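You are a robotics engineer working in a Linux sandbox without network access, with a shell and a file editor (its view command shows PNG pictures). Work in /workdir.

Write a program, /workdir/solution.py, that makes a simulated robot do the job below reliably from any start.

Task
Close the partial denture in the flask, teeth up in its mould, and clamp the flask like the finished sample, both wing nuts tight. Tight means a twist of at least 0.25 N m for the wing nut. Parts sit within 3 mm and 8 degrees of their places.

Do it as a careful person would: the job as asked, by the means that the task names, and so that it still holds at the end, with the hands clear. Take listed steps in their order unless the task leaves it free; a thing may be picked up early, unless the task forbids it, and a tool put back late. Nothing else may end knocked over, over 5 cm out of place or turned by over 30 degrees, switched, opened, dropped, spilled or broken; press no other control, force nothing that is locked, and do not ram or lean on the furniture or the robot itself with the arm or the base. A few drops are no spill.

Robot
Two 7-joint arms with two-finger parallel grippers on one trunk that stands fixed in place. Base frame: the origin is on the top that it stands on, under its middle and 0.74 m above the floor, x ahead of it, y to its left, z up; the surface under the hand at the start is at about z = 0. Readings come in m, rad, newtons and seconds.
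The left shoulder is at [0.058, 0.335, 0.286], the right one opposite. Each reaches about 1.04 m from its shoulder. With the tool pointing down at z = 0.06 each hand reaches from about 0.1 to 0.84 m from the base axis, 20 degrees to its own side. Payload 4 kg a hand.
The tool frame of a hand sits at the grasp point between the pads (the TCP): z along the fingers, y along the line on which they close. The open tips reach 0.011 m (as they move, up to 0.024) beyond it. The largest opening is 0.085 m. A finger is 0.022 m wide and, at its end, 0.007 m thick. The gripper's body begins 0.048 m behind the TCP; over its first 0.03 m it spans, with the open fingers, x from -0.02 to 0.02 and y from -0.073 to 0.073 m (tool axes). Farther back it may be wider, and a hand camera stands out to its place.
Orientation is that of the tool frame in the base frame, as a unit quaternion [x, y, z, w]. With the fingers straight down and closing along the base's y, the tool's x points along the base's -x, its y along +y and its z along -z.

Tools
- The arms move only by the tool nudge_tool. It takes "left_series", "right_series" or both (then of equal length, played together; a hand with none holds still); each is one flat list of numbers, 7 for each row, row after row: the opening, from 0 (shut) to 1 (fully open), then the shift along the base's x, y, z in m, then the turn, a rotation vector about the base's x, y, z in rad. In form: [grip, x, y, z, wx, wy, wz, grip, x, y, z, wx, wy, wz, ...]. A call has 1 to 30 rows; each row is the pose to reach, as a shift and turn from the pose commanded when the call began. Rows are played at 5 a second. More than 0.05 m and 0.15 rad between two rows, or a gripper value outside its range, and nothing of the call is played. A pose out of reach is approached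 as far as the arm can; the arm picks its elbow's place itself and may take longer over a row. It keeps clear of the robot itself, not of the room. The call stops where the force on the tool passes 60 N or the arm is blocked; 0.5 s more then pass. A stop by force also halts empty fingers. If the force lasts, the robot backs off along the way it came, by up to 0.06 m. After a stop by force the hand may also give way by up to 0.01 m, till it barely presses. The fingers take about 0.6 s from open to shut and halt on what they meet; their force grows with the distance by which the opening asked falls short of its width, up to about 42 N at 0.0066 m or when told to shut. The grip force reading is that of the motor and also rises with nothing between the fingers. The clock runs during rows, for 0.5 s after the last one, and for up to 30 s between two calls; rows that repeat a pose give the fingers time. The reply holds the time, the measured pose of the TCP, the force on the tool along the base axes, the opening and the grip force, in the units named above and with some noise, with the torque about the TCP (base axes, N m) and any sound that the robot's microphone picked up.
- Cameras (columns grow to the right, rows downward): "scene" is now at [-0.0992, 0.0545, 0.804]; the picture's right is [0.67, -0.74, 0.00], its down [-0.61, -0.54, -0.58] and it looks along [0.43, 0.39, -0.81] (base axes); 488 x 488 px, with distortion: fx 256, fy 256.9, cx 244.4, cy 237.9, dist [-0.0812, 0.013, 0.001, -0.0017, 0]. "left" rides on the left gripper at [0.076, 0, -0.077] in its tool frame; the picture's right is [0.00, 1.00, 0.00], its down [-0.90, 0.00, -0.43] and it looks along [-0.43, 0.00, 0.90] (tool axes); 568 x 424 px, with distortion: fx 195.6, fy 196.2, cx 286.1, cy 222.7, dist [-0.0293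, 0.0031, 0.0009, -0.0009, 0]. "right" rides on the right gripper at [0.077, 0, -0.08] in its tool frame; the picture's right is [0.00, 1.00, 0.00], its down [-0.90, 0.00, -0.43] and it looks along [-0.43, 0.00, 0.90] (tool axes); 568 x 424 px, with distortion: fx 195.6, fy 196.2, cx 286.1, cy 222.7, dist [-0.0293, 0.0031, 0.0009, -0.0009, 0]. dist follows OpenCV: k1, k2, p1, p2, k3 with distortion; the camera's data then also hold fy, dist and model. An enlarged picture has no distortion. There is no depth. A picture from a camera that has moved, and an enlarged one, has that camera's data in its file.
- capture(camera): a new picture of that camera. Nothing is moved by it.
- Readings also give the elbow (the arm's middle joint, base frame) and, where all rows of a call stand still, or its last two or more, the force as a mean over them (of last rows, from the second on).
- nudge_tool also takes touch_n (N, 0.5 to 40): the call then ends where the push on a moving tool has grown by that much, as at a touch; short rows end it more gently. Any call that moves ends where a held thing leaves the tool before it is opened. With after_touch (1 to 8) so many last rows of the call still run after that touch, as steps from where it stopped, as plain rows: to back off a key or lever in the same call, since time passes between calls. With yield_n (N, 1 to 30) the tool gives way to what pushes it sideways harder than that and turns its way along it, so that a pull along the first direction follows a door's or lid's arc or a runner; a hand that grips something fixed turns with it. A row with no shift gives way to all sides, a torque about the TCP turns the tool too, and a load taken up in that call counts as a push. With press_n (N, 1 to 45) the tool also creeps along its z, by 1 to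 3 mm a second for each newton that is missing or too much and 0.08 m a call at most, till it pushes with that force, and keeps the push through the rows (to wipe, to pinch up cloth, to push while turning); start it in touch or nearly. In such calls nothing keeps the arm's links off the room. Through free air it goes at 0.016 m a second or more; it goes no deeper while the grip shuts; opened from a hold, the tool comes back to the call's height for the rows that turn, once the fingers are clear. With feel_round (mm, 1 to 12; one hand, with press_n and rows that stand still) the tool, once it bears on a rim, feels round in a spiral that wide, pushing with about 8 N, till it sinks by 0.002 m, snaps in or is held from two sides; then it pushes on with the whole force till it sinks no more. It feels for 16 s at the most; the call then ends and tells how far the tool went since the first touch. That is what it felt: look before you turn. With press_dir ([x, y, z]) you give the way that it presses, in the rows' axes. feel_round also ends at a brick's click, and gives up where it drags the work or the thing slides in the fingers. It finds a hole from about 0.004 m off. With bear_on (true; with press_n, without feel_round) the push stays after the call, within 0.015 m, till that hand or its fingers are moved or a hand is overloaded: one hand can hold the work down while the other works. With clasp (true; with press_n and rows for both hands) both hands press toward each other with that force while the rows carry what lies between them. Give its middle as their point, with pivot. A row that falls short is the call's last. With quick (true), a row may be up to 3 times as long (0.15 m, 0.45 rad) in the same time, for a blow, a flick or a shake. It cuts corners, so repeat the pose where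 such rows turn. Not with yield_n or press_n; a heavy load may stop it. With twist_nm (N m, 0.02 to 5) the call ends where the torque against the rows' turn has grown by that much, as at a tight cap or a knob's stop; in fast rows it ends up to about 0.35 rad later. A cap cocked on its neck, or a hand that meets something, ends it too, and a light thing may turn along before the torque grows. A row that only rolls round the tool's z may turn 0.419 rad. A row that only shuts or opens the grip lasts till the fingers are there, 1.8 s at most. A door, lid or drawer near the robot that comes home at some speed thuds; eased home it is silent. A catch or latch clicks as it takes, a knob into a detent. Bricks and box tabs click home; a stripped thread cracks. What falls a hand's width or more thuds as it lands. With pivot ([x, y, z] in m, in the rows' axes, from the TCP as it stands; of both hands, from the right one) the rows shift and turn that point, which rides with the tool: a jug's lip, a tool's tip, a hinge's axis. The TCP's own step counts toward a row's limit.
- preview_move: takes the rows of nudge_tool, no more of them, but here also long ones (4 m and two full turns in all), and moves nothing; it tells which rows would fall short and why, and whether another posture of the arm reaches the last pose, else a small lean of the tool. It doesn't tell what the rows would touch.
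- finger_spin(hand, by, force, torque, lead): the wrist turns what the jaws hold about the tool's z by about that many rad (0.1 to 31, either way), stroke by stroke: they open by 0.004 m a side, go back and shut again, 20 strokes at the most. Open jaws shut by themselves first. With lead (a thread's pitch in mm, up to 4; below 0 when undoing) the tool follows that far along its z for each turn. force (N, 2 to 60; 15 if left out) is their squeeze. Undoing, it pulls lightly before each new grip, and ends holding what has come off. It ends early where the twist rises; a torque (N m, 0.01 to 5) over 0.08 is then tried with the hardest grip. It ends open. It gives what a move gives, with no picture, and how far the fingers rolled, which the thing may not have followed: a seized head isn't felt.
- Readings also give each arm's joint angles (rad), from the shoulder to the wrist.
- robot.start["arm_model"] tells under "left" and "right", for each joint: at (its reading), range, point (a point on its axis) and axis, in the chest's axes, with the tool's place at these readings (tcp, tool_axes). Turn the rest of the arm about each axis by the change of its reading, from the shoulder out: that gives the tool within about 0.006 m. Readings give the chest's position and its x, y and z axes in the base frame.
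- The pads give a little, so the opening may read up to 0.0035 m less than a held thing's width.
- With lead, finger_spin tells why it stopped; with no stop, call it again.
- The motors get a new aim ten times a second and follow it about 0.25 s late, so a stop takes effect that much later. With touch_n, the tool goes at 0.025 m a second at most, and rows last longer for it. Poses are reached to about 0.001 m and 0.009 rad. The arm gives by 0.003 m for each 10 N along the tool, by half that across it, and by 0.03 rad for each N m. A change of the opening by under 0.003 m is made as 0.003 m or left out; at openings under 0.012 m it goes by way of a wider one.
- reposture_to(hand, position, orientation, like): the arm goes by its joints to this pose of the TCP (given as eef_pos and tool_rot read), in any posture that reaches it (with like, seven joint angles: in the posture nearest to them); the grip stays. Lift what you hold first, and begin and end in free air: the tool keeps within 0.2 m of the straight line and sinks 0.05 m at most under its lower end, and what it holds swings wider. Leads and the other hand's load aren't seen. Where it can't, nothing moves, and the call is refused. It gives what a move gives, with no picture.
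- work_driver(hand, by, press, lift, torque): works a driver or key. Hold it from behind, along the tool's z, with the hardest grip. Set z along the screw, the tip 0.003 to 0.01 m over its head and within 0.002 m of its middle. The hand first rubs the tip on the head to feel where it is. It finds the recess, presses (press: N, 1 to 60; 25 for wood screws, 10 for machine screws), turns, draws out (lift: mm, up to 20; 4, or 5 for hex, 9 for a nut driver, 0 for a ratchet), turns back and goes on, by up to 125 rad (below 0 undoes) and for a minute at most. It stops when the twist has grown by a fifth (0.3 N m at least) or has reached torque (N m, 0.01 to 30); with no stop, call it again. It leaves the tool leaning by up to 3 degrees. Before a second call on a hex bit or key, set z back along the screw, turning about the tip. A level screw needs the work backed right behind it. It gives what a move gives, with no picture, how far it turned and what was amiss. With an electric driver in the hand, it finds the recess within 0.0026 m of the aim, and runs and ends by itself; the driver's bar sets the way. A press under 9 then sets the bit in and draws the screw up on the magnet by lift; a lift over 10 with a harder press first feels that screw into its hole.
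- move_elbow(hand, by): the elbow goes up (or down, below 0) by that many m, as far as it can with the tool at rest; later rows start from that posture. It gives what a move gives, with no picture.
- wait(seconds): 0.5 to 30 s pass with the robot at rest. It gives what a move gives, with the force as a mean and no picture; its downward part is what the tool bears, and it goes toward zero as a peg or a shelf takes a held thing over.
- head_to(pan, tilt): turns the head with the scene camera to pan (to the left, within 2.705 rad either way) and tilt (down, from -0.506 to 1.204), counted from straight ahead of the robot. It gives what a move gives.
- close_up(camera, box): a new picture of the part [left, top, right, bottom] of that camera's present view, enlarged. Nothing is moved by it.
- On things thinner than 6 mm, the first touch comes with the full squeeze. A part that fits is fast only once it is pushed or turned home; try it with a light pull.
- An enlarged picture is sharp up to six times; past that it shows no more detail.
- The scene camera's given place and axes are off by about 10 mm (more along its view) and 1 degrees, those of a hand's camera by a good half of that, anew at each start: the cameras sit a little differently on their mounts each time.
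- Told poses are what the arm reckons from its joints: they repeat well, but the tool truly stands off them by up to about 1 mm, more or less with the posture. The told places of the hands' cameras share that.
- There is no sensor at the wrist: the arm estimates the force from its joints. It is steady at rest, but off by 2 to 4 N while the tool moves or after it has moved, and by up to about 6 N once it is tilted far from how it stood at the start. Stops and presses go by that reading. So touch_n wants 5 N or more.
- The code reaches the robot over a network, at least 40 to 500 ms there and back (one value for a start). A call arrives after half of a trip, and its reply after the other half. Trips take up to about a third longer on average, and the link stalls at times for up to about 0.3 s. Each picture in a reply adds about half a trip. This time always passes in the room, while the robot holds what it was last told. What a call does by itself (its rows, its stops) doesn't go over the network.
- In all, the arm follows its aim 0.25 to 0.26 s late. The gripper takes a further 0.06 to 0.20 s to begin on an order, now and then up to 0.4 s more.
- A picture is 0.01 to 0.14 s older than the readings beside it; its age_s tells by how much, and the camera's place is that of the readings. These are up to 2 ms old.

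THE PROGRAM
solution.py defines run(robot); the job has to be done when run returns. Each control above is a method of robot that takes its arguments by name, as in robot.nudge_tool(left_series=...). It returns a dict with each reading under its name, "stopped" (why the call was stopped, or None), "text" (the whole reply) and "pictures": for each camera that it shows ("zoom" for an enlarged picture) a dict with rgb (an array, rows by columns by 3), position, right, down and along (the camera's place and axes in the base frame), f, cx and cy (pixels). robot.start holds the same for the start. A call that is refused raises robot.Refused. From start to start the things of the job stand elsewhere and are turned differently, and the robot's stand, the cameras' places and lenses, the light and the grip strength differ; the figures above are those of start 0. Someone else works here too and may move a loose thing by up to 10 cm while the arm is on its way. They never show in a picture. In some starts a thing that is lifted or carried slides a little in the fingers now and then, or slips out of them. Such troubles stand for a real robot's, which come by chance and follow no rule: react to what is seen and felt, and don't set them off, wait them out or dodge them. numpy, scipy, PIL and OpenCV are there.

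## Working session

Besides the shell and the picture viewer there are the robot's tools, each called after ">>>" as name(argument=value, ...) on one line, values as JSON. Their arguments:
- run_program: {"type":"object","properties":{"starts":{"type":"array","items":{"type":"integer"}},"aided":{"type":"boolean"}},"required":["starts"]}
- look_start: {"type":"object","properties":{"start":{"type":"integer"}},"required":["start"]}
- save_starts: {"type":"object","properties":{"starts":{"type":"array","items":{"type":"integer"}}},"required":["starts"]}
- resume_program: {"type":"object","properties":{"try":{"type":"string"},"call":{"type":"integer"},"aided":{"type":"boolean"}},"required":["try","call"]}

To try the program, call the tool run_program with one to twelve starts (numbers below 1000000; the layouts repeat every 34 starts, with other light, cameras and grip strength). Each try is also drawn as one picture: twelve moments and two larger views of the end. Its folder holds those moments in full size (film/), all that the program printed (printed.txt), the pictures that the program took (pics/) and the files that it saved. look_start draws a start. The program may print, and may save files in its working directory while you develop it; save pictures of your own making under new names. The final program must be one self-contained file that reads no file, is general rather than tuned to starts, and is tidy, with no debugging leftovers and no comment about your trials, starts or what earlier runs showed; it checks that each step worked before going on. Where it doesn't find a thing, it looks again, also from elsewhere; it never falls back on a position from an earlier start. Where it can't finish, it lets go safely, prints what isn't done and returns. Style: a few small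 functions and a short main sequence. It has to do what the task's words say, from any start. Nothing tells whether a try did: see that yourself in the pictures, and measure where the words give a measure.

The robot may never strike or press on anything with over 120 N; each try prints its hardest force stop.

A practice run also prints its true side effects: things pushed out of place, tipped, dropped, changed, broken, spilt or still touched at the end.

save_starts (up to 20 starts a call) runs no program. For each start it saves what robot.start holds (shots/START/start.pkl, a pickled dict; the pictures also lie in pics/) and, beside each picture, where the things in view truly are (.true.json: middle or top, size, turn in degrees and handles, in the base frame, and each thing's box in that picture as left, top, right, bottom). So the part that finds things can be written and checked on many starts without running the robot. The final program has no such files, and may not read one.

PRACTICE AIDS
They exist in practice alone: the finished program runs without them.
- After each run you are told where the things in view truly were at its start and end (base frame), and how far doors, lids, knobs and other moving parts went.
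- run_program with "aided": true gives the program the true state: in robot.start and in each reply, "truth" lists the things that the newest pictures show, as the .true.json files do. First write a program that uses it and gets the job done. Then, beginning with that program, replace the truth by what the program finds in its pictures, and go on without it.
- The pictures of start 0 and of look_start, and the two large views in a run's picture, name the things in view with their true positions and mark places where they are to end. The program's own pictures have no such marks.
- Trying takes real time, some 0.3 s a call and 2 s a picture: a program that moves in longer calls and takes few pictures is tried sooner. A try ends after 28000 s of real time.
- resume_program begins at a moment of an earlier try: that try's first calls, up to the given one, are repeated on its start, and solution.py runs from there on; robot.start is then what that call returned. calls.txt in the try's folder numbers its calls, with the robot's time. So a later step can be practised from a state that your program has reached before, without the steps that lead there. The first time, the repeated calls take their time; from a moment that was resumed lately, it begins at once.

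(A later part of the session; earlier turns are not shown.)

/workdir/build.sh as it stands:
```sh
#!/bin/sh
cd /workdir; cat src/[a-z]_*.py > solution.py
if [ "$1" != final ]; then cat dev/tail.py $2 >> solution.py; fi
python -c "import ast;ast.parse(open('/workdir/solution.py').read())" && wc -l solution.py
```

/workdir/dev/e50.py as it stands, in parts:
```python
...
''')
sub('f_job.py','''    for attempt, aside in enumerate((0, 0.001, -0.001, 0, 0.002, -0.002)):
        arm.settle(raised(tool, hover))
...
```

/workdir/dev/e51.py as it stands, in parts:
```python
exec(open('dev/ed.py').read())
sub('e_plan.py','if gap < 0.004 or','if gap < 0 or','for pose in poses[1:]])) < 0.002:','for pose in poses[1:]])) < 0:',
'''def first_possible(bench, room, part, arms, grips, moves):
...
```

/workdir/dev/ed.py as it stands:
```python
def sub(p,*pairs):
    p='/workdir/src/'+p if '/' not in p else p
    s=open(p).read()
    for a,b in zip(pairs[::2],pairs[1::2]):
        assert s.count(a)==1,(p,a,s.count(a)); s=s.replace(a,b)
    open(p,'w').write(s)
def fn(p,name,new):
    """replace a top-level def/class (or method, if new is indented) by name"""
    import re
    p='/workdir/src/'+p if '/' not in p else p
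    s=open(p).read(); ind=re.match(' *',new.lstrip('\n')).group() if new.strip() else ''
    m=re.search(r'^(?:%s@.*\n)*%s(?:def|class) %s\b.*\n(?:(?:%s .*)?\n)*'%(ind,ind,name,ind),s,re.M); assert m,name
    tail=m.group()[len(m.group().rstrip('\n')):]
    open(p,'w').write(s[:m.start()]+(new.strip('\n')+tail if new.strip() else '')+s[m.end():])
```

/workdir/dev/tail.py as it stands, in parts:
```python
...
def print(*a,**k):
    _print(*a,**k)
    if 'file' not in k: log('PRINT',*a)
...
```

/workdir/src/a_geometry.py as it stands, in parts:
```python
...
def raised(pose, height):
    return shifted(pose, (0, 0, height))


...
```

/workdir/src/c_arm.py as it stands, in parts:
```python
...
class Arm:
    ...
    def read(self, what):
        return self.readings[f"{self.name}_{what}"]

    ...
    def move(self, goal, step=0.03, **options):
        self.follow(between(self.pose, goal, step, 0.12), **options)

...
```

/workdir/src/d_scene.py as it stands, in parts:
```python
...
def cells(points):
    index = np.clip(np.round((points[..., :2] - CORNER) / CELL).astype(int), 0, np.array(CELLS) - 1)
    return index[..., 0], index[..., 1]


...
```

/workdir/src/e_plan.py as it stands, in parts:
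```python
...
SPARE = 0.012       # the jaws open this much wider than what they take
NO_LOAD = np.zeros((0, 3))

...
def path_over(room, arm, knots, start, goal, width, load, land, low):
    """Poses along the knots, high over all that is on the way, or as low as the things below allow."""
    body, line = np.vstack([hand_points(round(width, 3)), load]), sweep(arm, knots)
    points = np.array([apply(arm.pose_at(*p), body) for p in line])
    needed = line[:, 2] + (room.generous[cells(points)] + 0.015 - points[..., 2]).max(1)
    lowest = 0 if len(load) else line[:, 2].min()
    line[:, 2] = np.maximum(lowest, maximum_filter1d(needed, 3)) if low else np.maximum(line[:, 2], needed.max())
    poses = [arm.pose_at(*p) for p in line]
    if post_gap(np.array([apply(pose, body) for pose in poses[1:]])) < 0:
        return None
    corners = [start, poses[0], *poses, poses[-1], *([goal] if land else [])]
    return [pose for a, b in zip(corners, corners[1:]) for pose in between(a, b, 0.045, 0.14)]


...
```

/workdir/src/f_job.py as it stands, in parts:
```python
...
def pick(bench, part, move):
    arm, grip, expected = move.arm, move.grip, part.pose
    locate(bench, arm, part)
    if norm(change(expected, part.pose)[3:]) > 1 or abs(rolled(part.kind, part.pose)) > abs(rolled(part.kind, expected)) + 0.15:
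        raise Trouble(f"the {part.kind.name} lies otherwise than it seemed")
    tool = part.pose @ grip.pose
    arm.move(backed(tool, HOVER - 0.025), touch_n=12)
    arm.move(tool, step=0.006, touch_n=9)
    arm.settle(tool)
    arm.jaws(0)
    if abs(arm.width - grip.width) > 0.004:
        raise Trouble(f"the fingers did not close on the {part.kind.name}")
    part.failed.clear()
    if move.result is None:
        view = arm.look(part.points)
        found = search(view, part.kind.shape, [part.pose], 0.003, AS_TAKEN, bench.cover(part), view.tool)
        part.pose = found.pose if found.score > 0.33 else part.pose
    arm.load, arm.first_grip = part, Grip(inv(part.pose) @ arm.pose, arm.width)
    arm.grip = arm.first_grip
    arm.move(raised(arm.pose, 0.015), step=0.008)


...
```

>>> run_program(starts=[10,20,23,54,8,27,30,1,12,16,24,29], aided=true)

```text
start 10: the program ran to its end; ended at 885 s after 550 calls; force stops 0; side effects: none; picture: runs/044_start10/film.png
truly, at the start (base frame, m): flask clamp middle [0.284, 0.552, 0.047], turned -143.0 degrees; lower flask half middle [0.504, 0.569, 0.016], turned -22.0 degrees; partial denture middle [0.172, 0.67, 0.008], turned 59.0 degrees; flask ring middle [0.409, 0.748, 0.012], turned -148.0 degrees; flask lid middle [0.474, 0.306, 0.008], turned -76.0 degrees; pressure bar middle [0.332, 0.37, 0.005], turned 96.0 degrees; wing nut middle [0.407, 0.492, 0.009], turned 135.0 degrees; wing nut middle [0.498, 0.723, 0.009], turned -19.0 degrees; folded yellow t-shirt middle [0.352, -0.105, 0.031], turned 91.0 degrees; folded yellow t-shirt middle [0.349, -0.109, 0.01], turned 89.0 degrees; finished sample middle [0.104, 0.52, 0.049], turned 105.0 degrees
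truly, at the end (base frame, m): flask clamp middle [0.297, 0.567, 0.047], turned -81.0 degrees; lower flask half middle [0.297, 0.568, 0.028], turned 99.0 degrees; partial denture middle [0.297, 0.568, 0.037], turned 99.0 degrees; flask ring middle [0.298, 0.568, 0.046], turned -81.0 degrees; flask lid middle [0.298, 0.568, 0.059], turned 99.0 degrees; pressure bar middle [0.298, 0.567, 0.072], turned 99.0 degrees; wing nut middle [0.287, 0.624, 0.087], turned 146.0 degrees; wing nut middle [0.306, 0.51, 0.087], turned -36.0 degrees; finished sample middle [0.104, 0.52, 0.049], turned 105.0 degrees; sample sign middle [-0.011, 0.52, 0.081], turned 90.0 degrees
Trouble: the flask ring is not where it was
The denture is closed in the flask, and both wing nuts are tight.

start 20: the program ran to its end; ended at 1370 s after 938 calls; force stops 0; side effects: none; picture: runs/044_start20/film.png
truly, at the start (base frame, m): flask clamp middle [0.031, -0.16, 0.047], turned 114.0 degrees; lower flask half middle [0.036, 0.206, 0.016], turned 69.0 degrees; partial denture middle [0.114, 0.072, 0.008], turned -88.0 degrees; flask ring middle [0.183, -0.153, 0.012], turned -69.0 degrees; flask lid middle [0.176, -0.012, 0.008], turned 177.0 degrees; pressure bar middle [0.278, 0.046, 0.005], turned -113.0 degrees; wing nut middle [0.22, -0.308, 0.009], turned 41.0 degrees; wing nut middle [-0.043, -0.37, 0.009], turned -94.0 degrees; sample sign middle [0.511, -0.12, 0.081], turned -90.0 degrees; finished sample middle [0.396, -0.12, 0.049], turned -75.0 degrees; gauze box middle [0.546, -0.34, 0.03], turned -99.0 degrees; pumice tub middle [0.536, 0.19, 0.05], turned -70.0 degrees
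truly, at the end (base frame, m): flask clamp middle [0.336, 0.217, 0.047], turned 80.0 degrees; lower flask half middle [0.337, 0.217, 0.028], turned 80.0 degrees; flask ring middle [0.337, 0.217, 0.046], turned -100.0 degrees; flask lid middle [0.338, 0.217, 0.059], turned 80.0 degrees; pressure bar middle [0.337, 0.217, 0.072], turned -100.0 degrees; wing nut middle [0.346, 0.274, 0.087], turned 123.0 degrees; wing nut middle [0.326, 0.16, 0.087], turned 111.0 degrees; folded yellow t-shirt middle [0.148, 0.505, 0.031], turned -89.0 degrees; folded yellow t-shirt middle [0.151, 0.509, 0.01], turned -91.0 degrees
Trouble: the right hand was held up on its way
Trouble: the flask ring slipped out of the fingers
Trouble: the flask lid slipped out of the fingers
Trouble: the wing nut is not where it was
Trouble: the wing nut is not where it was
The denture is closed in the flask, and both wing nuts are tight.

start 23: the program ran to its end; ended at 959 s after 708 calls; force stops 0; side effects: none; picture: runs/044_start23/film.png
truly, at the start (base frame, m): flask clamp middle [0.12, -0.156, 0.047], turned 66.0 degrees; lower flask half middle [0.119, 0.077, 0.016], turned -173.0 degrees; partial denture middle [-0.005, -0.269, 0.008], turned -54.0 degrees; flask ring middle [0.206, -0.345, 0.012], turned 177.0 degrees; flask lid middle [0.078, 0.207, 0.008], turned -99.0 degrees; pressure bar middle [0.228, 0.014, 0.005], turned -113.0 degrees; wing nut middle [0.23, -0.26, 0.009], turned 160.0 degrees; wing nut middle [0.009, -0.211, 0.009], turned -40.0 degrees; sample sign middle [0.511, -0.12, 0.081], turned -90.0 degrees; finished sample middle [0.396, -0.12, 0.049], turned -75.0 degrees; gauze box middle [0.546, -0.34, 0.03], turned -99.0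 degrees; pumice tub middle [0.536, 0.19, 0.05], turned -70.0 degrees
truly, at the end (base frame, m): flask clamp middle [0.34, 0.091, 0.047], turned 117.0 degrees; lower flask half middle [0.341, 0.092, 0.028], turned 117.0 degrees; flask ring middle [0.341, 0.091, 0.046], turned 117.0 degrees; flask lid middle [0.341, 0.091, 0.059], turned -62.0 degrees; pressure bar middle [0.34, 0.092, 0.072], turned -63.0 degrees; wing nut middle [0.367, 0.04, 0.087], turned 147.0 degrees; wing nut middle [0.314, 0.143, 0.087], turned 150.0 degrees; folded yellow t-shirt middle [0.148, 0.505, 0.031], turned -89.0 degrees; folded yellow t-shirt middle [0.151, 0.509, 0.01], turned -91.0 degrees
The denture is closed in the flask, and both wing nuts are tight.

start 54: the program ran to its end; ended at 1512 s after 1114 calls; force stops 0; side effects: none; picture: runs/044_start54/film.png
truly, at the start (base frame, m): flask clamp middle [0.031, -0.16, 0.047], turned 114.0 degrees; lower flask half middle [0.036, 0.206, 0.016], turned 69.0 degrees; partial denture middle [0.114, 0.072, 0.008], turned -88.0 degrees; flask ring middle [0.183, -0.153, 0.012], turned -69.0 degrees; flask lid middle [0.176, -0.012, 0.008], turned 177.0 degrees; pressure bar middle [0.278, 0.046, 0.005], turned -113.0 degrees; wing nut middle [0.22, -0.308, 0.009], turned 41.0 degrees; wing nut middle [-0.043, -0.37, 0.009], turned -94.0 degrees; sample sign middle [0.511, -0.12, 0.081], turned -90.0 degrees; finished sample middle [0.396, -0.12, 0.049], turned -75.0 degrees; gauze box middle [0.546, -0.34, 0.03], turned -99.0 degrees; pumice tub middle [0.536, 0.19, 0.05], turned -70.0 degrees
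truly, at the end (base frame, m): flask clamp middle [0.291, -0.163, 0.047], turned 96.0 degrees; lower flask half middle [0.291, -0.163, 0.028], turned -84.0 degrees; flask ring middle [0.291, -0.163, 0.046], turned -84.0 degrees; flask lid middle [0.291, -0.163, 0.059], turned 96.0 degrees; pressure bar middle [0.291, -0.163, 0.072], turned -84.0 degrees; wing nut middle [0.284, -0.105, 0.087], turned 142.0 degrees; wing nut middle [0.297, -0.22, 0.087], turned 142.0 degrees; folded yellow t-shirt middle [0.148, 0.505, 0.031], turned -89.0 degrees; folded yellow t-shirt middle [0.151, 0.509, 0.01], turned -91.0 degrees
Trouble: the left hand was held up on its way
Trouble: the clamp slipped out of the fingers
Trouble: the fingers did not close on the wing nut
Trouble: the fingers did not close on the wing nut
The denture is closed in the flask, and both wing nuts are tight.

start 8: the program ran to its end; ended at 1033 s after 698 calls; force stops 0; side effects: none; picture: runs/044_start8/film.png
truly, at the start (base frame, m): flask clamp middle [0.226, -0.392, 0.047], turned -17.0 degrees; lower flask half middle [0.036, -0.192, 0.016], turned -96.0 degrees; partial denture middle [0.241, -0.573, 0.008], turned 138.0 degrees; flask ring middle [0.325, -0.275, 0.012], turned 66.0 degrees; flask lid middle [0.199, -0.237, 0.008], turned 42.0 degrees; pressure bar middle [0.247, -0.133, 0.005], turned -43.0 degrees; wing nut middle [0.348, -0.608, 0.009], turned 49.0 degrees; wing nut middle [0.417, -0.387, 0.009], turned -13.0 degrees; sample sign middle [0.517, -0.077, 0.081], turned -45.0 degrees; finished sample middle [0.436, -0.158, 0.049], turned -30.0 degrees; gauze box middle [0.697, -0.208, 0.03], turned -54.0 degrees; pumice tub middle [0.315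, 0.16, 0.05], turned -25.0 degrees
truly, at the end (base frame, m): flask clamp middle [0.318, -0.489, 0.047], turned 44.0 degrees; lower flask half middle [0.318, -0.489, 0.028], turned -136.0 degrees; flask ring middle [0.318, -0.489, 0.046], turned 44.0 degrees; flask lid middle [0.318, -0.489, 0.059], turned -136.0 degrees; pressure bar middle [0.318, -0.49, 0.072], turned 44.0 degrees; wing nut middle [0.36, -0.449, 0.087], turned 91.0 degrees; wing nut middle [0.276, -0.529, 0.087], turned 80.0 degrees; mask box middle [0.262, 0.488, 0.04], turned 139.0 degrees
truly, parts that move: teal box inner wall turns from 90 (shut) to 0 (open) degrees: -0 at the start, -0 to -0 on the way, -0 at the end; teal box wall top turns from 90 (shut) to 0 (open) degrees: -0 at the start, -0 to -0 on the way, -0 at the end; teal box front wall turns from 90 (shut) to 0 (open) degrees: -0 at the start, -0 to -0 on the way, -0 at the end
Trouble: the fingers did not close on the wing nut
Trouble: the wing nut is not where it was
The denture is closed in the flask, and both wing nuts are tight.

start 27: the program ran to its end; ended at 1162 s after 676 calls; force stops 0; side effects: none; picture: runs/044_start27/film.png
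truly, at the start (base frame, m): flask clamp middle [0.159, -0.102, 0.047], turned -84.0 degrees; lower flask half middle [0.012, 0.12, 0.016], turned -127.0 degrees; partial denture middle [0.039, -0.074, 0.008], turned 96.0 degrees; flask ring middle [0.04, -0.217, 0.012], turned -19.0 degrees; flask lid middle [0.152, 0.04, 0.008], turned -146.0 degrees; pressure bar middle [0.272, 0.021, 0.005], turned -102.0 degrees; wing nut middle [0.271, -0.231, 0.009], turned 42.0 degrees; wing nut middle [0.241, -0.328, 0.009], turned 54.0 degrees; sample sign middle [0.511, -0.12, 0.081], turned -90.0 degrees; finished sample middle [0.396, -0.12, 0.049], turned -75.0 degrees; pumice tub middle [0.536, 0.19, 0.05], turned -70.0 degrees; gauze box middle [0.546, -0.34, 0.03], turned -99.0 degrees
truly, at the end (base frame, m): flask clamp middle [0.336, 0.216, 0.047], turned -102.0 degrees; lower flask half middle [0.336, 0.216, 0.028], turned -102.0 degrees; flask ring middle [0.337, 0.216, 0.046], turned -102.0 degrees; flask lid middle [0.337, 0.216, 0.059], turned 78.0 degrees; pressure bar middle [0.337, 0.216, 0.072], turned -102.0 degrees; wing nut middle [0.324, 0.159, 0.087], turned -66.0 degrees; wing nut middle [0.348, 0.273, 0.087], turned -56.0 degrees; folded yellow t-shirt middle [0.148, 0.505, 0.031], turned -89.0 degrees; folded yellow t-shirt middle [0.151, 0.509, 0.01], turned -91.0 degrees
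Trouble: the left arm found no way to where it was needed
The denture is closed in the flask, and both wing nuts are tight.

start 30: the program ran to its end; ended at 1055 s after 682 calls; force stops 0; side effects: none; picture: runs/044_start30/film.png
truly, at the start (base frame, m): flask clamp middle [0.157, -0.154, 0.047], turned 7.0 degrees; lower flask half middle [0.054, 0.114, 0.016], turned -40.0 degrees; partial denture middle [0.283, -0.286, 0.008], turned -132.0 degrees; flask ring middle [-0.014, -0.151, 0.012], turned 90.0 degrees; flask lid middle [0.156, 0.0, 0.008], turned -110.0 degrees; pressure bar middle [0.294, 0.053, 0.005], turned -113.0 degrees; wing nut middle [0.278, -0.176, 0.009], turned 42.0 degrees; wing nut middle [0.139, -0.345, 0.009], turned -110.0 degrees; sample sign middle [0.511, -0.12, 0.081], turned -90.0 degrees; finished sample middle [0.396, -0.12, 0.049], turned -75.0 degrees; gauze box middle [0.546, -0.34, 0.03], turned -99.0 degrees; pumice tub middle [0.536, 0.19, 0.05], turned -70.0 degrees
truly, at the end (base frame, m): flask clamp middle [0.494, 0.401, 0.047], turned 177.0 degrees; lower flask half middle [0.494, 0.402, 0.028], turned -3.0 degrees; partial denture middle [0.495, 0.402, 0.037], turned -4.0 degrees; flask ring middle [0.494, 0.401, 0.046], turned 177.0 degrees; flask lid middle [0.495, 0.401, 0.059], turned -3.0 degrees; pressure bar middle [0.494, 0.401, 0.072], turned -3.0 degrees; wing nut middle [0.436, 0.405, 0.087], turned 47.0 degrees; wing nut middle [0.552, 0.398, 0.087], turned -134.0 degrees; folded yellow t-shirt middle [0.148, 0.505, 0.031], turned -89.0 degrees; folded yellow t-shirt middle [0.151, 0.509, 0.01], turned -91.0 degrees
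Trouble: the fingers did not close on the denture
Trouble: the denture is not where it was
The denture is closed in the flask, and both wing nuts are tight.

start 1: the program ran to its end; ended at 1208 s after 695 calls; force stops 1, the hardest at 60 N; side effects: none; picture: runs/044_start1/film.png
truly, at the start (base frame, m): flask clamp middle [0.52, 0.403, 0.047], turned -89.0 degrees; lower flask half middle [0.456, 0.187, 0.016], turned -72.0 degrees; partial denture middle [0.413, 0.732, 0.008], turned 143.0 degrees; flask ring middle [0.329, 0.524, 0.012], turned -170.0 degrees; flask lid middle [0.185, 0.286, 0.008], turned -74.0 degrees; pressure bar middle [0.295, 0.35, 0.005], turned 117.0 degrees; wing nut middle [0.397, 0.364, 0.009], turned 63.0 degrees; wing nut middle [0.449, 0.65, 0.009], turned 21.0 degrees; folded yellow t-shirt middle [0.402, -0.155, 0.031], turned 91.0 degrees; folded yellow t-shirt middle [0.399, -0.159, 0.01], turned 89.0 degrees; finished sample middle [0.154, 0.47, 0.049], turned 105.0 degrees
truly, at the end (base frame, m): flask clamp middle [0.519, 0.403, 0.047], turned -91.0 degrees; lower flask half middle [0.519, 0.402, 0.028], turned 89.0 degrees; partial denture middle [0.519, 0.402, 0.037], turned 90.0 degrees; flask ring middle [0.519, 0.402, 0.046], turned -90.0 degrees; flask lid middle [0.52, 0.402, 0.059], turned -90.0 degrees; pressure bar middle [0.519, 0.403, 0.072], turned -91.0 degrees; wing nut middle [0.518, 0.345, 0.087], turned -44.0 degrees; wing nut middle [0.52, 0.461, 0.087], turned -45.0 degrees; finished sample middle [0.154, 0.47, 0.049], turned 105.0 degrees; sample sign middle [0.039, 0.47, 0.081], turned 90.0 degrees; gauze box middle [0.004, 0.69, 0.03], turned 81.0 degrees
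truly, parts that move: teal box right back ear turns from 90 (shut) to 0 (open) degrees: 0 at the start, 0 to 0 on the way, 0 at the end; teal box right lid wing turns from 90 (shut) to 0 (open) degrees: 0 at the start, 0 to 0 on the way, 0 at the end
Trouble: the left hand was held up on its way
Trouble: the flask ring slipped out of the fingers
Trouble: the wing nut slipped out of the fingers
The denture is closed in the flask, and both wing nuts are tight.

start 12: the program ran to its end; ended at 1173 s after 656 calls; force stops 0; side effects: none; picture: runs/044_start12/film.png
truly, at the start (base frame, m): flask clamp middle [0.347, 0.722, 0.047], turned -138.0 degrees; lower flask half middle [0.428, 0.242, 0.016], turned 123.0 degrees; partial denture middle [0.462, 0.358, 0.008], turned -166.0 degrees; flask ring middle [0.484, 0.478, 0.012], turned -34.0 degrees; flask lid middle [0.372, 0.504, 0.008], turned 115.0 degrees; pressure bar middle [0.252, 0.311, 0.005], turned 61.0 degrees; wing nut middle [0.326, 0.592, 0.009], turned -142.0 degrees; wing nut middle [0.289, 0.459, 0.009], turned -155.0 degrees; folded yellow t-shirt middle [0.352, -0.105, 0.031], turned 91.0 degrees; folded yellow t-shirt middle [0.349, -0.109, 0.01], turned 89.0 degrees
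truly, at the end (base frame, m): flask clamp middle [0.344, 0.725, 0.047], turned -139.0 degrees; lower flask half middle [0.343, 0.725, 0.028], turned -139.0 degrees; partial denture middle [0.344, 0.725, 0.037], turned -139.0 degrees; flask ring middle [0.343, 0.725, 0.046], turned 41.0 degrees; flask lid middle [0.344, 0.725, 0.059], turned 41.0 degrees; pressure bar middle [0.345, 0.725, 0.072], turned 41.0 degrees; wing nut middle [0.388, 0.763, 0.087], turned -89.0 degrees; wing nut middle [0.301, 0.686, 0.087], turned -105.0 degrees; finished sample middle [0.104, 0.52, 0.049], turned 105.0 degrees; sample sign middle [-0.011, 0.52, 0.081], turned 90.0 degrees
truly, parts that move: teal box right back ear turns from 90 (shut) to 0 (open) degrees: 0 at the start, 0 to 0 on the way, 0 at the end
Trouble: the wing nut slipped out of the fingers
Trouble: the wing nut slipped out of the fingers
The denture is closed in the flask, and both wing nuts are tight.

start 16: the program ran to its end; ended at 1160 s after 628 calls; force stops 0; side effects: none; picture: runs/044_start16/film.png
truly, at the start (base frame, m): flask clamp middle [0.463, 0.277, 0.047], turned -65.0 degrees; lower flask half middle [0.486, 0.424, 0.016], turned 179.0 degrees; partial denture middle [0.397, 0.743, 0.008], turned 9.0 degrees; flask ring middle [0.378, 0.647, 0.012], turned -63.0 degrees; flask lid middle [0.347, 0.43, 0.008], turned -91.0 degrees; pressure bar middle [0.244, 0.454, 0.005], turned 113.0 degrees; wing nut middle [0.482, 0.665, 0.009], turned -60.0 degrees; wing nut middle [0.27, 0.67, 0.009], turned 151.0 degrees; folded yellow t-shirt middle [0.352, -0.105, 0.031], turned 91.0 degrees; folded yellow t-shirt middle [0.349, -0.109, 0.01], turned 89.0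 degrees; finished sample middle [0.104, 0.52, 0.049], turned 105.0 degrees
truly, at the end (base frame, m): flask clamp middle [0.463, 0.278, 0.047], turned -66.0 degrees; lower flask half middle [0.463, 0.278, 0.028], turned 114.0 degrees; partial denture middle [0.463, 0.278, 0.037], turned 114.0 degrees; flask ring middle [0.463, 0.278, 0.046], turned 114.0 degrees; flask lid middle [0.463, 0.278, 0.059], turned 114.0 degrees; pressure bar middle [0.464, 0.278, 0.072], turned -66.0 degrees; wing nut middle [0.487, 0.225, 0.087], turned -30.0 degrees; wing nut middle [0.439, 0.331, 0.087], turned -26.0 degrees; finished sample middle [0.104, 0.52, 0.049], turned 105.0 degrees; sample sign middle [-0.011, 0.52, 0.081], turned 90.0 degrees
Trouble: the lower flask half is not where it was
Trouble: the pressure bar slipped out of the fingers
Trouble: the wing nut slipped out of the fingers
The denture is closed in the flask, and both wing nuts are tight.

start 24: the program ran to its end; ended at 791 s after 580 calls; force stops 0; side effects: none; picture: runs/044_start24/film.png
truly, at the start (base frame, m): flask clamp middle [0.455, 0.496, 0.047], turned 175.0 degrees; lower flask half middle [0.501, 0.355, 0.016], turned 90.0 degrees; partial denture middle [0.245, 0.595, 0.008], turned -137.0 degrees; flask ring middle [0.342, 0.691, 0.012], turned -105.0 degrees; flask lid middle [0.394, 0.378, 0.008], turned 154.0 degrees; pressure bar middle [0.256, 0.436, 0.005], turned 77.0 degrees; wing nut middle [0.343, 0.599, 0.009], turned 127.0 degrees; wing nut middle [0.21, 0.65, 0.009], turned -24.0 degrees; folded yellow t-shirt middle [0.352, -0.105, 0.031], turned 91.0 degrees; folded yellow t-shirt middle [0.349, -0.109, 0.01], turned 89.0 degrees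; finished sample middle [0.104, 0.52, 0.049], turned 105.0 degrees
truly, at the end (base frame, m): flask clamp middle [0.454, 0.502, 0.047], turned 174.0 degrees; lower flask half middle [0.453, 0.503, 0.028], turned -6.0 degrees; partial denture middle [0.453, 0.503, 0.037], turned -6.0 degrees; flask ring middle [0.454, 0.502, 0.046], turned 174.0 degrees; flask lid middle [0.454, 0.503, 0.059], turned 174.0 degrees; pressure bar middle [0.454, 0.502, 0.072], turned -6.0 degrees; wing nut middle [0.511, 0.496, 0.087], turned -143.0 degrees; wing nut middle [0.396, 0.508, 0.087], turned 36.0 degrees; finished sample middle [0.104, 0.52, 0.049], turned 105.0 degrees; sample sign middle [-0.011, 0.52, 0.081], turned 90.0 degrees
truly, parts that move: teal box right back ear turns from 90 (shut) to 0 (open) degrees: 0 at the start, 0 to 0 on the way, 0 at the end
The denture is closed in the flask, and both wing nuts are tight.

start 29: the program ran to its end; ended at 928 s after 548 calls; force stops 0; side effects: none; picture: runs/044_start29/film.png
truly, at the start (base frame, m): flask clamp middle [0.443, 0.579, 0.047], turned 11.0 degrees; lower flask half middle [0.419, 0.255, 0.016], turned -79.0 degrees; partial denture middle [0.483, 0.353, 0.008], turned 140.0 degrees; flask ring middle [0.297, 0.588, 0.012], turned 10.0 degrees; flask lid middle [0.363, 0.429, 0.008], turned -70.0 degrees; pressure bar middle [0.289, 0.322, 0.005], turned 94.0 degrees; wing nut middle [0.257, 0.758, 0.009], turned 48.0 degrees; wing nut middle [0.208, 0.478, 0.009], turned 175.0 degrees; folded yellow t-shirt middle [0.352, -0.105, 0.031], turned 91.0 degrees; folded yellow t-shirt middle [0.349, -0.109, 0.01], turned 89.0 degrees; finished sample middle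 [0.104, 0.52, 0.049], turned 105.0 degrees
truly, at the end (base frame, m): flask clamp middle [0.442, 0.581, 0.047], turned 7.0 degrees; lower flask half middle [0.441, 0.581, 0.028], turned 7.0 degrees; partial denture middle [0.441, 0.58, 0.037], turned 7.0 degrees; flask ring middle [0.441, 0.581, 0.046], turned 6.0 degrees; flask lid middle [0.441, 0.581, 0.059], turned 6.0 degrees; pressure bar middle [0.441, 0.581, 0.072], turned 7.0 degrees; wing nut middle [0.384, 0.574, 0.087], turned 36.0 degrees; wing nut middle [0.499, 0.588, 0.087], turned 29.0 degrees; finished sample middle [0.104, 0.52, 0.049], turned 105.0 degrees; sample sign middle [-0.011, 0.52, 0.081], turned 90.0 degrees
The denture is closed in the flask, and both wing nuts are tight.
```

```bash
cd /workdir; for s in 20 54 1; do echo "== $s"; grep -B9 -A3 "held up" runs/044_start$s/log.txt | grep -v "preview:" | cut -c1-260; done; echo == 27;  grep -B12 -A3 "found no way" runs/044_start27/log.txt | cut -c1-220
```

```text
== 20
 157.7 MOVE lower flask half right relay w78 r0.54 tw67 lean-0 -> r0.51 tw18 [374.5 74.9 0.0 | -20.0 0.0 0.0] (real 252s, previews 32)
 171.5     reply nudge_tool ['right hand out of reach, approached as far as the arm can: row 7 (row 7: the arm would meet the other arm; short by 0.029 m and 0.105 rad)']
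 171.5 PRINT Trouble: the right hand was held up on its way
 173.5     reply nudge_tool ['right hand out of reach, approached as far as the arm can: row 1 (row 1: the arm would meet the other arm; short by 0.017 m and 0.0 rad)']
 173.5 STATE 141
 173.5 MOVE lower flask half right relay w78 r0.50 tw-102 lean-20 -> r0.58 tw35 [390.0 39.0 0.0 | 180.0 0.0 0.0] (real 266s, previews 38)
== 54
 137.9 MOVE clamp left relay w80 r0.51 tw27 lean-0 -> r0.31 tw-74 [338.2 217.8 0.0 | 80.0 0.0 0.0] (real 229s, previews 19)
 154.8     reply nudge_tool ['left hand out of reach, approached as far as the arm can: row 5 (row 5: the arm would meet the other arm; short by 0.005 m and 0.017 rad)']
 154.8 PRINT Trouble: the left hand was held up on its way
 158.0     reply nudge_tool ['left hand out of reach, approached as far as the arm can: row 1 (row 1: the arm would meet the other arm; short by 0.01 m and 0.0 rad)']
 158.0 STATE 110
 158.0 MOVE clamp left relay w8 r0.51 tw103 lean-20 -> r0.47 tw-94 [289.7 -164.2 0.0 | -80.0 0.0 0.0] (real 247s, previews 26)
== 1
 210.8   o010 denture 0.76 [520.5 402.0 30.7 | 91.2 -0.1 -0.2] err [ 0.5 -0.   0.4] yaw 0 tilt 0
 210.8      lead denture 0.85 err [ 0.5 -0.   0.4] yaw 0 tilt 0
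 210.8 STATE 139
 210.8 MOVE flask ring left seat w56 r0.33 tw-25 lean-0 -> r0.47 tw82 [520.3 402.6 34.0 | 90.8 0.0 0.0] (real 297s, previews 22)
 217.6   at left [328.7 522.6 80.8 | 9.8 -0.1 179.6] [-34.  25.   3. 126.  -4.  29.  30.] elbow 0.67
 217.6   o011 ask ring 0.81 [328.5 524.2 0.2 | 10.0 0.1 0.0] err [-0.5  0.2  0.2] yaw 180 tilt 0
 225.8   o012 ask ring 0.79 [328.6 523.9 0.2 | 10.0 0.2 -0.0] err [-0.4 -0.1  0.2] yaw 180 tilt 0
 227.9   picked w 0.056
 229.9     reply nudge_tool ['stops so far: 1, the hardest at 60 N', 'stopped in row 4 (left hand): the force on the tool passed its limit at 60 N (the readings are from after the stop); the commanded pose is now the measured one']
 229.9 PRINT Trouble: the left hand was held up on its way
 236.8     reply nudge_tool ['stops so far: 1, the hardest at 60 N']
 236.8 PRINT Trouble: the flask ring slipped out of the fingers
 238.3     reply nudge_tool ['stops so far: 1, the hardest at 60 N']
== 27
 341.4     preview: left hand would fall short: row 3, 4, 5, 6, 7, 8 (row 3: the arm would meet the other arm; short by 0.01 m and 0.0 rad; no clear posture reaches the last pose from here; it does with the tool turned b
 341.4     preview: left hand would fall short: row 3, 4, 5, 6, 7, 8, 9 (row 3: the arm would meet the other arm; short by 0.011 m and 0.0 rad; no clear posture reaches the last pose from here; it does with the tool turn
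 341.4     preview: left hand would fall short: row 4, 5, 6, 7, 8, 9 (row 4: the arm would meet the other arm; short by 0.01 m and 0.0 rad; no clear posture reaches the last pose from here; it does with the tool turned b
 341.4     preview: left hand would fall short: row 14, 15 (row 14: the arm would meet the other arm; short by 0.005 m and 0.0 rad; no clear posture reaches the last pose from here; it does with the tool turned by [-0.08
 341.4     preview: left hand would fall short: row 2, 3, 4, 5, 6, 7, 14, 15 (row 2: the arm would meet the other arm; short by 0.08 m and 0.14 rad; no clear posture reaches the last pose from here; it does with the tool
 341.4     preview: left hand would fall short: row 15 (row 15: the arm would meet the other arm; short by 0.108 m and 0.0 rad; no clear posture reaches the last pose from here; it does with the tool turned by [-0.087, -
 341.4     preview: left hand would fall short: row 1, 2, 3, 4, 5, 6, 7, 8, 9, 10 (row 1: the arm would meet the other arm; short by 0.043 m and 0.0 rad; no clear posture reaches the last pose from here; it does with the
 341.4     preview: left hand would fall short: row 1, 2, 3, 4, 5, 6, 7, 8, 9, 10, 11 (row 1: the arm would meet the other arm; short by 0.043 m and 0.0 rad; no clear posture reaches the last pose from here; it does with
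 341.4     preview: left hand would fall short: row 1, 2, 3, 4, 5, 6, 7, 8, 9, 10, 11 (row 1: the arm would meet the other arm; short by 0.043 m and 0.0 rad; no clear posture reaches the last pose from here; it does with
 341.4     preview: left hand would fall short: row 1, 2, 3, 4, 5, 14, 15 (row 1: the arm would meet the other arm; short by 0.043 m and 0.0 rad; no clear posture reaches the last pose from here; it does with the tool tu
 341.4     preview: left hand would fall short: row 1, 2, 3, 4, 5, 6, 7, 15 (row 1: the arm would meet the other arm; short by 0.043 m and 0.0 rad; no clear posture reaches the last pose from here; it does with the tool 
 341.4     preview: left hand would fall short: row 1, 2, 3, 15 (row 1: the arm would meet the other arm; short by 0.043 m and 0.0 rad; no clear posture reaches the last pose from here; it does with the tool turned by [-
 341.4 PRINT Trouble: the left arm found no way to where it was needed
 349.9 STATE 224
 349.9     preview: left hand would fall short: row 2, 3, 4, 5, 6, 14, 15 (row 2: the arm would meet the other arm; short by 0.079 m and 0.0 rad; another posture of the arm reaches the last pose)
 349.9     preview: left hand would fall short: row 2, 3, 4, 5, 6, 15 (row 2: the arm would meet the other arm; short by 0.115 m and 0.0 rad; another posture of the arm reaches the last pose)
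```

```bash
cd /workdir && for s in 54 8 30; do echo "== $s"; grep -B6 -A6 "did not close" runs/044_start$s/log.txt | grep -v "preview:" | cut -c1-200; done; echo; for d in runs/044_*; do echo $d $(grep -c "  sank" $d/log.txt) $(grep "lead denture" $d/log.txt | tail -1); done
```

```text
== 54
 533.8 REFUSED preview_move 7.435284450097974 is not a number from -6.98132 to 6.98132
 533.8 REFUSED preview_move row 30 goes too far
 533.8 MOVE wing nut right relay w18 r0.27 tw21 lean-40 -> r0.52 tw-58 [271.7 70.4 8.5 | -20.0 0.0 90.0] (real 724s, previews 161)
 601.2   at right [-42.3 -379.3 78.8 | -94.8 40.2 180.0] [-104.   36.   16.  139.   10.   43.   16.] elbow 0.62
 601.2   o030 wing nut 0.56 [-32.8 -370.9 8.6 | -94.4 -0.0 90.0] err [-0.3 -0.1 -0.4] yaw -0 tilt 90
 611.2 PRINT Trouble: the fingers did not close on the wing nut
 614.7 STATE 426
--
 614.7 REFUSED preview_move row 30 goes too far
 678.7   at right [265.4 -613.4 329.1 | -144.0 0.1 -179.7] [-65.   6. -11.  96.   1.  78. -91.] elbow 0.7
 678.7 MOVE wing nut right relay w18 r0.27 tw21 lean-40 -> r0.52 tw-58 [271.7 70.4 8.5 | -20.0 0.0 90.0] (real 877s, previews 271)
 687.1   at right [-41.6 -379.9 80.0 | -94.5 40.2 179.7] [-103.   36.   16.  139.   10.   43.   16.] elbow 0.63
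 687.1   o031 wing nut 0.54 [-34.8 -370.6 8.7 | -94.1 -0.1 89.9] err [-0.3  0.1 -0.3] yaw -0 tilt 90
 697.0 PRINT Trouble: the fingers did not close on the wing nut
 700.6 STATE 548
== 8
 611.8   o049 wing nut 0.58 [360.7 -448.6 77.2 | -96.4 0.1 0.3] err [-0.4 -0.6 -0.3] yaw -1 tilt 0
 617.6   turn 99 slack 29 T 0.07 F [-0.5, -2.6, -0.6] w 0.0168 tw 6
 619.0 STATE 430
 619.0 MOVE wing nut right relay w40 r0.36 tw88 lean-0 -> r0.47 tw59 [531.2 -389.8 8.5 | -40.0 -0.0 90.0] (real 784s, previews 61)
 625.5   at right [415.7 -391.5 80.8 | 77.4 0.1 179.8] [-20.  29. -13. 120.  12.  32.  75.] elbow 0.66
 625.5   o050 wing nut 0.63 [419.2 -377.2 8.5 | -12.8 -0.0 90.0] err [-0.1 -0.4 -0.5] yaw 0 tilt 90
 634.0 PRINT Trouble: the fingers did not close on the wing nut
 636.7 STATE 442
 636.7 MOVE wing nut right relay w18 r0.36 tw-4 lean-0 -> r0.41 tw46 [463.1 -368.9 8.5 | 40.0 0.0 90.0] (real 799s, previews 64)
 642.8   at right [417.2 -385.8 83.2 | -12.9 -0.2 -180.0] [  1.  28.  13. 121. -11.  32.   8.] elbow 0.66
 642.8   o051 wing nut 0.01 [404.1 -392.2 8.5 | -24.6 -0.0 90.0] err [-85.3  37.2  -0.5] yaw -38 tilt 90
 642.8 PRINT Trouble: the wing nut is not where it was
 652.0   at right [388.6 -402.6 209.9 | -139.3 0.1 -179.9] [  26.   13.   47.  116.  -11.   56. -113.] elbow 0.69
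== 30
 238.1      lead sk half 1.19 err [ 0.8 -0.2  0.8] yaw -0 tilt 0
 238.1 STATE 168
 238.1 MOVE denture left seat w10 r0.66 tw-61 lean-0 -> r0.45 tw-9 [495.8 396.9 30.3 | -0.1 0.0 0.0] (real 312s, previews 29)
 248.7   at left [278.9 -290.6 87.4 | -132.1 0.1 -180.0] [69. 59. -3. 50.  3. 71. 60.] elbow 0.5
 248.7   o009 denture 0.77 [283.2 -285.8 0.0 | -132.5 0.0 0.0] err [ 0.2  0.2 -0.3] yaw -0 tilt 0
 248.7      lead denture 0.44 err [ 0.2  0.2 -0.3] yaw -0 tilt 0
 254.6 PRINT Trouble: the fingers did not close on the denture
 257.2 STATE 179
 257.2 MOVE denture left seat w10 r0.66 tw118 lean0 -> r0.45 tw171 [495.8 396.9 30.3 | -0.1 0.0 0.0] (real 328s, previews 32)
 265.4   at left [279.4 -290.1 87.6 | 47.4 0.0 -179.7] [  83.   62.   34.   51.  -31.   75. -103.] elbow 0.48
 265.4   o010 denture 0.01 [267.8 -295.7 0.0 | -134.7 0.0 0.0] err [ 41.8 -66.7  -0.3] yaw -2 tilt 0
 265.4 PRINT Trouble: the denture is not where it was
 271.3   at left [276.2 -180.0 209.8 | 61.6 -0.2 179.9] [  88.   41.   41.   72.  -27.   76. -109.] elbow 0.6

runs/044_start1 13 210.8 lead denture 0.85 err [ 0.5 -0. 0.4] yaw 0 tilt 0
runs/044_start10 10 165.7 lead denture 0.8 err [ 0.2 -0.2 0.2] yaw 0 tilt 0
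runs/044_start12 12 218.7 lead denture 0.84 err [-1.5 0.1 0.4] yaw -0 tilt 0
runs/044_start16 13 216.9 lead denture 0.8 err [-0.3 0.6 1.3] yaw 0 tilt 0
runs/044_start20 14 290.4 lead denture 0.79 err [-0.7 -0.1 1.3] yaw 0 tilt 0
runs/044_start23 14 218.8 lead denture 1.29 err [-0.7 -0.3 0.6] yaw 0 tilt 0
runs/044_start24 12 164.8 lead denture 0.83 err [-0.4 -0.3 0.5] yaw 0 tilt 0
runs/044_start27 12 322.0 lead denture 1.22 err [-0.3 -0. 0.2] yaw -0 tilt 0
runs/044_start29 10 149.4 lead denture 0.89 err [-0.1 -0.9 0.3] yaw -0 tilt 0
runs/044_start30 12 337.5 lead denture 0.84 err [0.5 0.3 1. ] yaw -0 tilt 0
runs/044_start54 13 413.1 lead denture 0.81 err [-0.6 -0.3 0.7] yaw -0 tilt 0
runs/044_start8 14 262.8 lead denture 1.34 err [-0.5 -0.4 -0.2] yaw -1 tilt 0
```

```bash
cd /workdir && grep -A32 "225.8   o012" runs/044_start1/log.txt | grep -v "stops so far: 1, the hardest at 60 N'\]" | cut -c1-220; grep -n "^ *1[45][0-9]\b" runs/044_start1/calls.txt | cut -c1-330 | sed -n 1,14p; ls runs/044_start1/film
```

```text
 225.8   o012 ask ring 0.79 [328.6 523.9 0.2 | 10.0 0.2 -0.0] err [-0.4 -0.1  0.2] yaw 180 tilt 0
 227.9   picked w 0.056
 229.9     reply nudge_tool ['stops so far: 1, the hardest at 60 N', 'stopped in row 4 (left hand): the force on the tool passed its limit at 60 N (the readings are from after the stop); the commanded pose is now the mea
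 229.9 PRINT Trouble: the left hand was held up on its way
 236.8 PRINT Trouble: the flask ring slipped out of the fingers
 246.2   at left [277.9 638.8 209.0 | -178.2 0.3 -179.8] [ -20.   19.   46.  109.  -16.   59. -109.] elbow 0.68
 253.3   at left [315.9 679.3 209.9 | 94.1 -0.2 180.0] [-36.  23.  25.  98. -11.  61. -30.] elbow 0.67
 258.8   at left [358.0 643.6 209.8 | 6.0 -0.3 179.8] [-43.  22.   6.  98.  -3.  60.  44.] elbow 0.68
 265.6   at left [325.1 599.8 210.3 | -81.5 -0.1 -179.9] [-50.  16.  -5. 107.   2.  57. 126.] elbow 0.69
 265.6 ANY1 flask ring 4 296 1.11 [340.6 519.5 24.3 | 14.5 -0.0 -179.1] err [ 0.6 -0.3  0.3] yaw 180 tilt 0 (real 362s)
 265.6 STATE 172
 265.6 MOVE flask ring left seat w56 r0.34 tw-20 lean-0 -> r0.47 tw82 [520.3 402.6 34.0 | 90.8 0.0 0.0] (real 371s, previews 32)
 288.7   at left [340.4 520.3 80.8 | 14.6 0.1 -179.9] [-36.  26.  -3. 124.   3.  30.  17.] elbow 0.66
 288.7   o013 ask ring 0.78 [340.1 519.5 0.1 | 14.7 0.0 0.0] err [ 0.1 -0.5  0.1] yaw 180 tilt 0
 298.5   o014 ask ring 0.74 [339.7 519.7 0.1 | 14.8 0.2 -0.0] err [-0.3 -0.3  0.1] yaw 180 tilt 0
140:140 212.1 s preview_move
141:141 212.5 s preview_move
142:142 212.9 s preview_move
143:143 217.6 s nudge_tool
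144:144 218.0 s close_up
145:145 220.3 s nudge_tool
146:146 222.6 s nudge_tool
147:147 223.9 s nudge_tool
148:148 225.8 s nudge_tool
149:149 226.2 s close_up
150:150 227.9 s nudge_tool
151:151 228.3 s preview_move
152:152 229.9 s nudge_tool
153:153 231.4 s preview_move
00_0s.png
01_42s.png
02_83s.png
03_150s.png
04_211s.png
05_314s.png
06_394s.png
07_539s.png
08_744s.png
09_924s.png
10_1079s.png
11_1208s.png
```

```bash
cd /workdir && cp solution.py /tmp/sol_keep.py && cat > solution.py <<'E'
import cv2
def run(robot):
    print(robot.start['text'][:1500])
    for c in ('left','scene'):
        r=robot.capture(camera=c)
        cv2.imwrite(c+'_x.png',r['pictures'][c]['rgb'][:,:,::-1])
    for t in r['truth']: print(t['name'],t['centre'],t['yaw'],t['tilt'])
E
```

```text
(no output)
```

>>> resume_program(try="044_start1", call=152, aided=true)

```text
start 1: the program ran to its end; ended at 231 s after 2 calls; force stops 1, the hardest at 60 N; side effects: wj flask ring is still touched; picture: runs/045_start1/film.png
truly, at the start (base frame, m): flask clamp middle [0.52, 0.403, 0.047], turned -89.0 degrees; lower flask half middle [0.456, 0.187, 0.016], turned -72.0 degrees; partial denture middle [0.413, 0.732, 0.008], turned 143.0 degrees; flask ring middle [0.329, 0.524, 0.012], turned -170.0 degrees; flask lid middle [0.185, 0.286, 0.008], turned -74.0 degrees; pressure bar middle [0.295, 0.35, 0.005], turned 117.0 degrees; wing nut middle [0.397, 0.364, 0.009], turned 63.0 degrees; wing nut middle [0.449, 0.65, 0.009], turned 21.0 degrees; folded yellow t-shirt middle [0.402, -0.155, 0.031], turned 91.0 degrees; folded yellow t-shirt middle [0.399, -0.159, 0.01], turned 89.0 degrees; finished sample middle [0.154, 0.47, 0.049], turned 105.0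 degrees
truly, at the end (base frame, m): flask clamp middle [0.52, 0.403, 0.047], turned -89.0 degrees; lower flask half middle [0.52, 0.403, 0.028], turned 91.0 degrees; partial denture middle [0.52, 0.402, 0.038], turned 91.0 degrees; flask ring middle [0.34, 0.522, 0.012], turned -165.0 degrees; flask lid middle [0.185, 0.286, 0.008], turned -74.0 degrees; pressure bar middle [0.295, 0.35, 0.005], turned 117.0 degrees; wing nut middle [0.397, 0.364, 0.009], turned 63.0 degrees; finished sample middle [0.154, 0.47, 0.049], turned 105.0 degrees; sample sign middle [0.039, 0.47, 0.081], turned 90.0 degrees; gauze box middle [0.004, 0.69, 0.03], turned 81.0 degrees
truly, parts that move: teal box right back ear turns from 90 (shut) to 0 (open) degrees: 0 at the start, 0 to 0 on the way, 0 at the end; teal box right lid wing turns from 90 (shut) to 0 (open) degrees: 0 at the start, 0 to 0 on the way, 0 at the end
t: 229.9
left_eef_pos: [0.3408, 0.5225, 0.0428]
left_tool_rot: [0.992, 0.123, 0.004, 0.0]
left_wrist_force: [-0.5, -0.9, -0.4]
left_ft_torque: [0.26, -0.2, -0.06]
left_width: 0.06
left_gripper_force: 0.1
left_joint angles: [-0.565, 0.552, 0.059, 2.208, -0.099, 0.377, 0.461]
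left_elbow: [0.2441, 0.4531, 0.644]
right_eef_pos: [0.266, -0.6126, 0.3291]
right_tool_rot: [-0.313, 0.95, -0.003, -0.002]
right_wrist_force: [2.7, 3.8, -0.6]
right_ft_torque: [-0.78, 0.47, 0.17]
right_width: 0.0852
right_gripper_force: 0.1
right_joint angles: [0.248, 0.333, 1.585, 1.712, -0.333, 1.436, -1.124]
right_elbow: [0.202, -0.306, 0.681]
left joints allow a turn about the tool's z of: [3.84, -4.712]
chest position: [-0.0001, 0.0, 0.2858]
chest axes: [[1.0, 0.0, 0.0], [0.0, 1.0, 0.0], [0.0, 0.0, 1.0]]
head pan, tilt: [0.625, 1.059]
stops so far: 1, the hardest at 60 N
stopped in row 4 (left hand): the force on the tool passed its limit at 60 N (the readings are from after the stop); the commanded pose is now the measured one
flask clamp [0.52, 0.403, 0.047] -89.0 0
lower flask half [0.52, 0.403, 0.028] 91.0 0
partial denture [0.52, 0.402, 0.038] 91.0 0
flask ring [0.34, 0.522, 0.012] -165.0 0
flask lid [0.185, 0.286, 0.008] -74.0 0
pressure bar [0.295, 0.35, 0.005] 117.0 0
wing nut [0.397, 0.364, 0.009] 63.0 90
wing nut [0.449, 0.65, 0.009] 21.0 90
finished sample [0.154, 0.47, 0.049] 105.0 0
sample sign [0.039, 0.47, 0.081] 90.0 0
gauze box [0.004, 0.69, 0.03] 81.0 0
```

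```bash
cd /workdir && cat > dev/e52.py <<'E'
exec(open('dev/ed.py').read())
sub('e_plan.py','room.generous[cells(points)] + 0.015 - points','room.generous[cells(points)] + CLEARANCE - points',
'NO_LOAD = ','CLEARANCE = 0.02    # a load is carried this high over things, so that a slip does no harm\nNO_LOAD = ')
sub('f_job.py','arm.move(raised(arm.pose, 0.015), step=0.008)','arm.move(raised(arm.pose, CLEARANCE), step=0.008)')
E
python dev/e52.py; ./build.sh final; cat > dev/lint.py <<'E'
import ast,re,collections
s=open('solution.py').read(); t=ast.parse(s)
names=collections.Counter(n.id for n in ast.walk(t) if isinstance(n,ast.Name) and isinstance(n.ctx,ast.Load))
attrs=collections.Counter(n.attr for n in ast.walk(t) if isinstance(n,ast.Attribute) and isinstance(n.ctx,ast.Load))
for n in t.body:
    d=[]
    if isinstance(n,(ast.FunctionDef,ast.ClassDef)): d=[n.name]
    elif isinstance(n,ast.Assign): d=[x.id for y in n.targets for x in ast.walk(y) if isinstance(x,ast.Name)]
    elif isinstance(n,(ast.Import,ast.ImportFrom)): d=[a.asname or a.name for a in n.names]
    for x in d:
        if not names[x]: print('unused',x)
    if isinstance(n,ast.ClassDef):
        for m in n.body:
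            x=getattr(m,'name',None) or getattr(getattr(m,'target',None),'id',None)
            if x and not attrs[x] and not x.startswith('__'): print('unused member',n.name,x)
for n in ast.walk(t):
    if isinstance(n,ast.Attribute) and isinstance(n.ctx,ast.Store) and not attrs[n.attr]: print('unread attr',n.attr)
    if isinstance(n,ast.FunctionDef):
        loads={x.id for x in ast.walk(n) if isinstance(x,ast.Name) and isinstance(x.ctx,ast.Load)}
        for x in {x.id for x in ast.walk(n) if isinstance(x,ast.Name) and isinstance(x.ctx,ast.Store)}|{a.arg for a in n.args.args}:
            if x not in loads and x not in('_','self'): print('unused local',n.name,x)
        if n.end_lineno-n.lineno>24: print('long fn',n.name,n.end_lineno-n.lineno)
print('lines >120:',sum(len(l)>120 for l in s.split('\n')),' >130:',[i+1 for i,l in enumerate(s.split('\n')) if len(l)>130])
E
python dev/lint.py
```

```text
1837 solution.py
unused run
long fn take_nut 27
lines >120: 29  >130: [1023, 1103, 1152, 1358]
```

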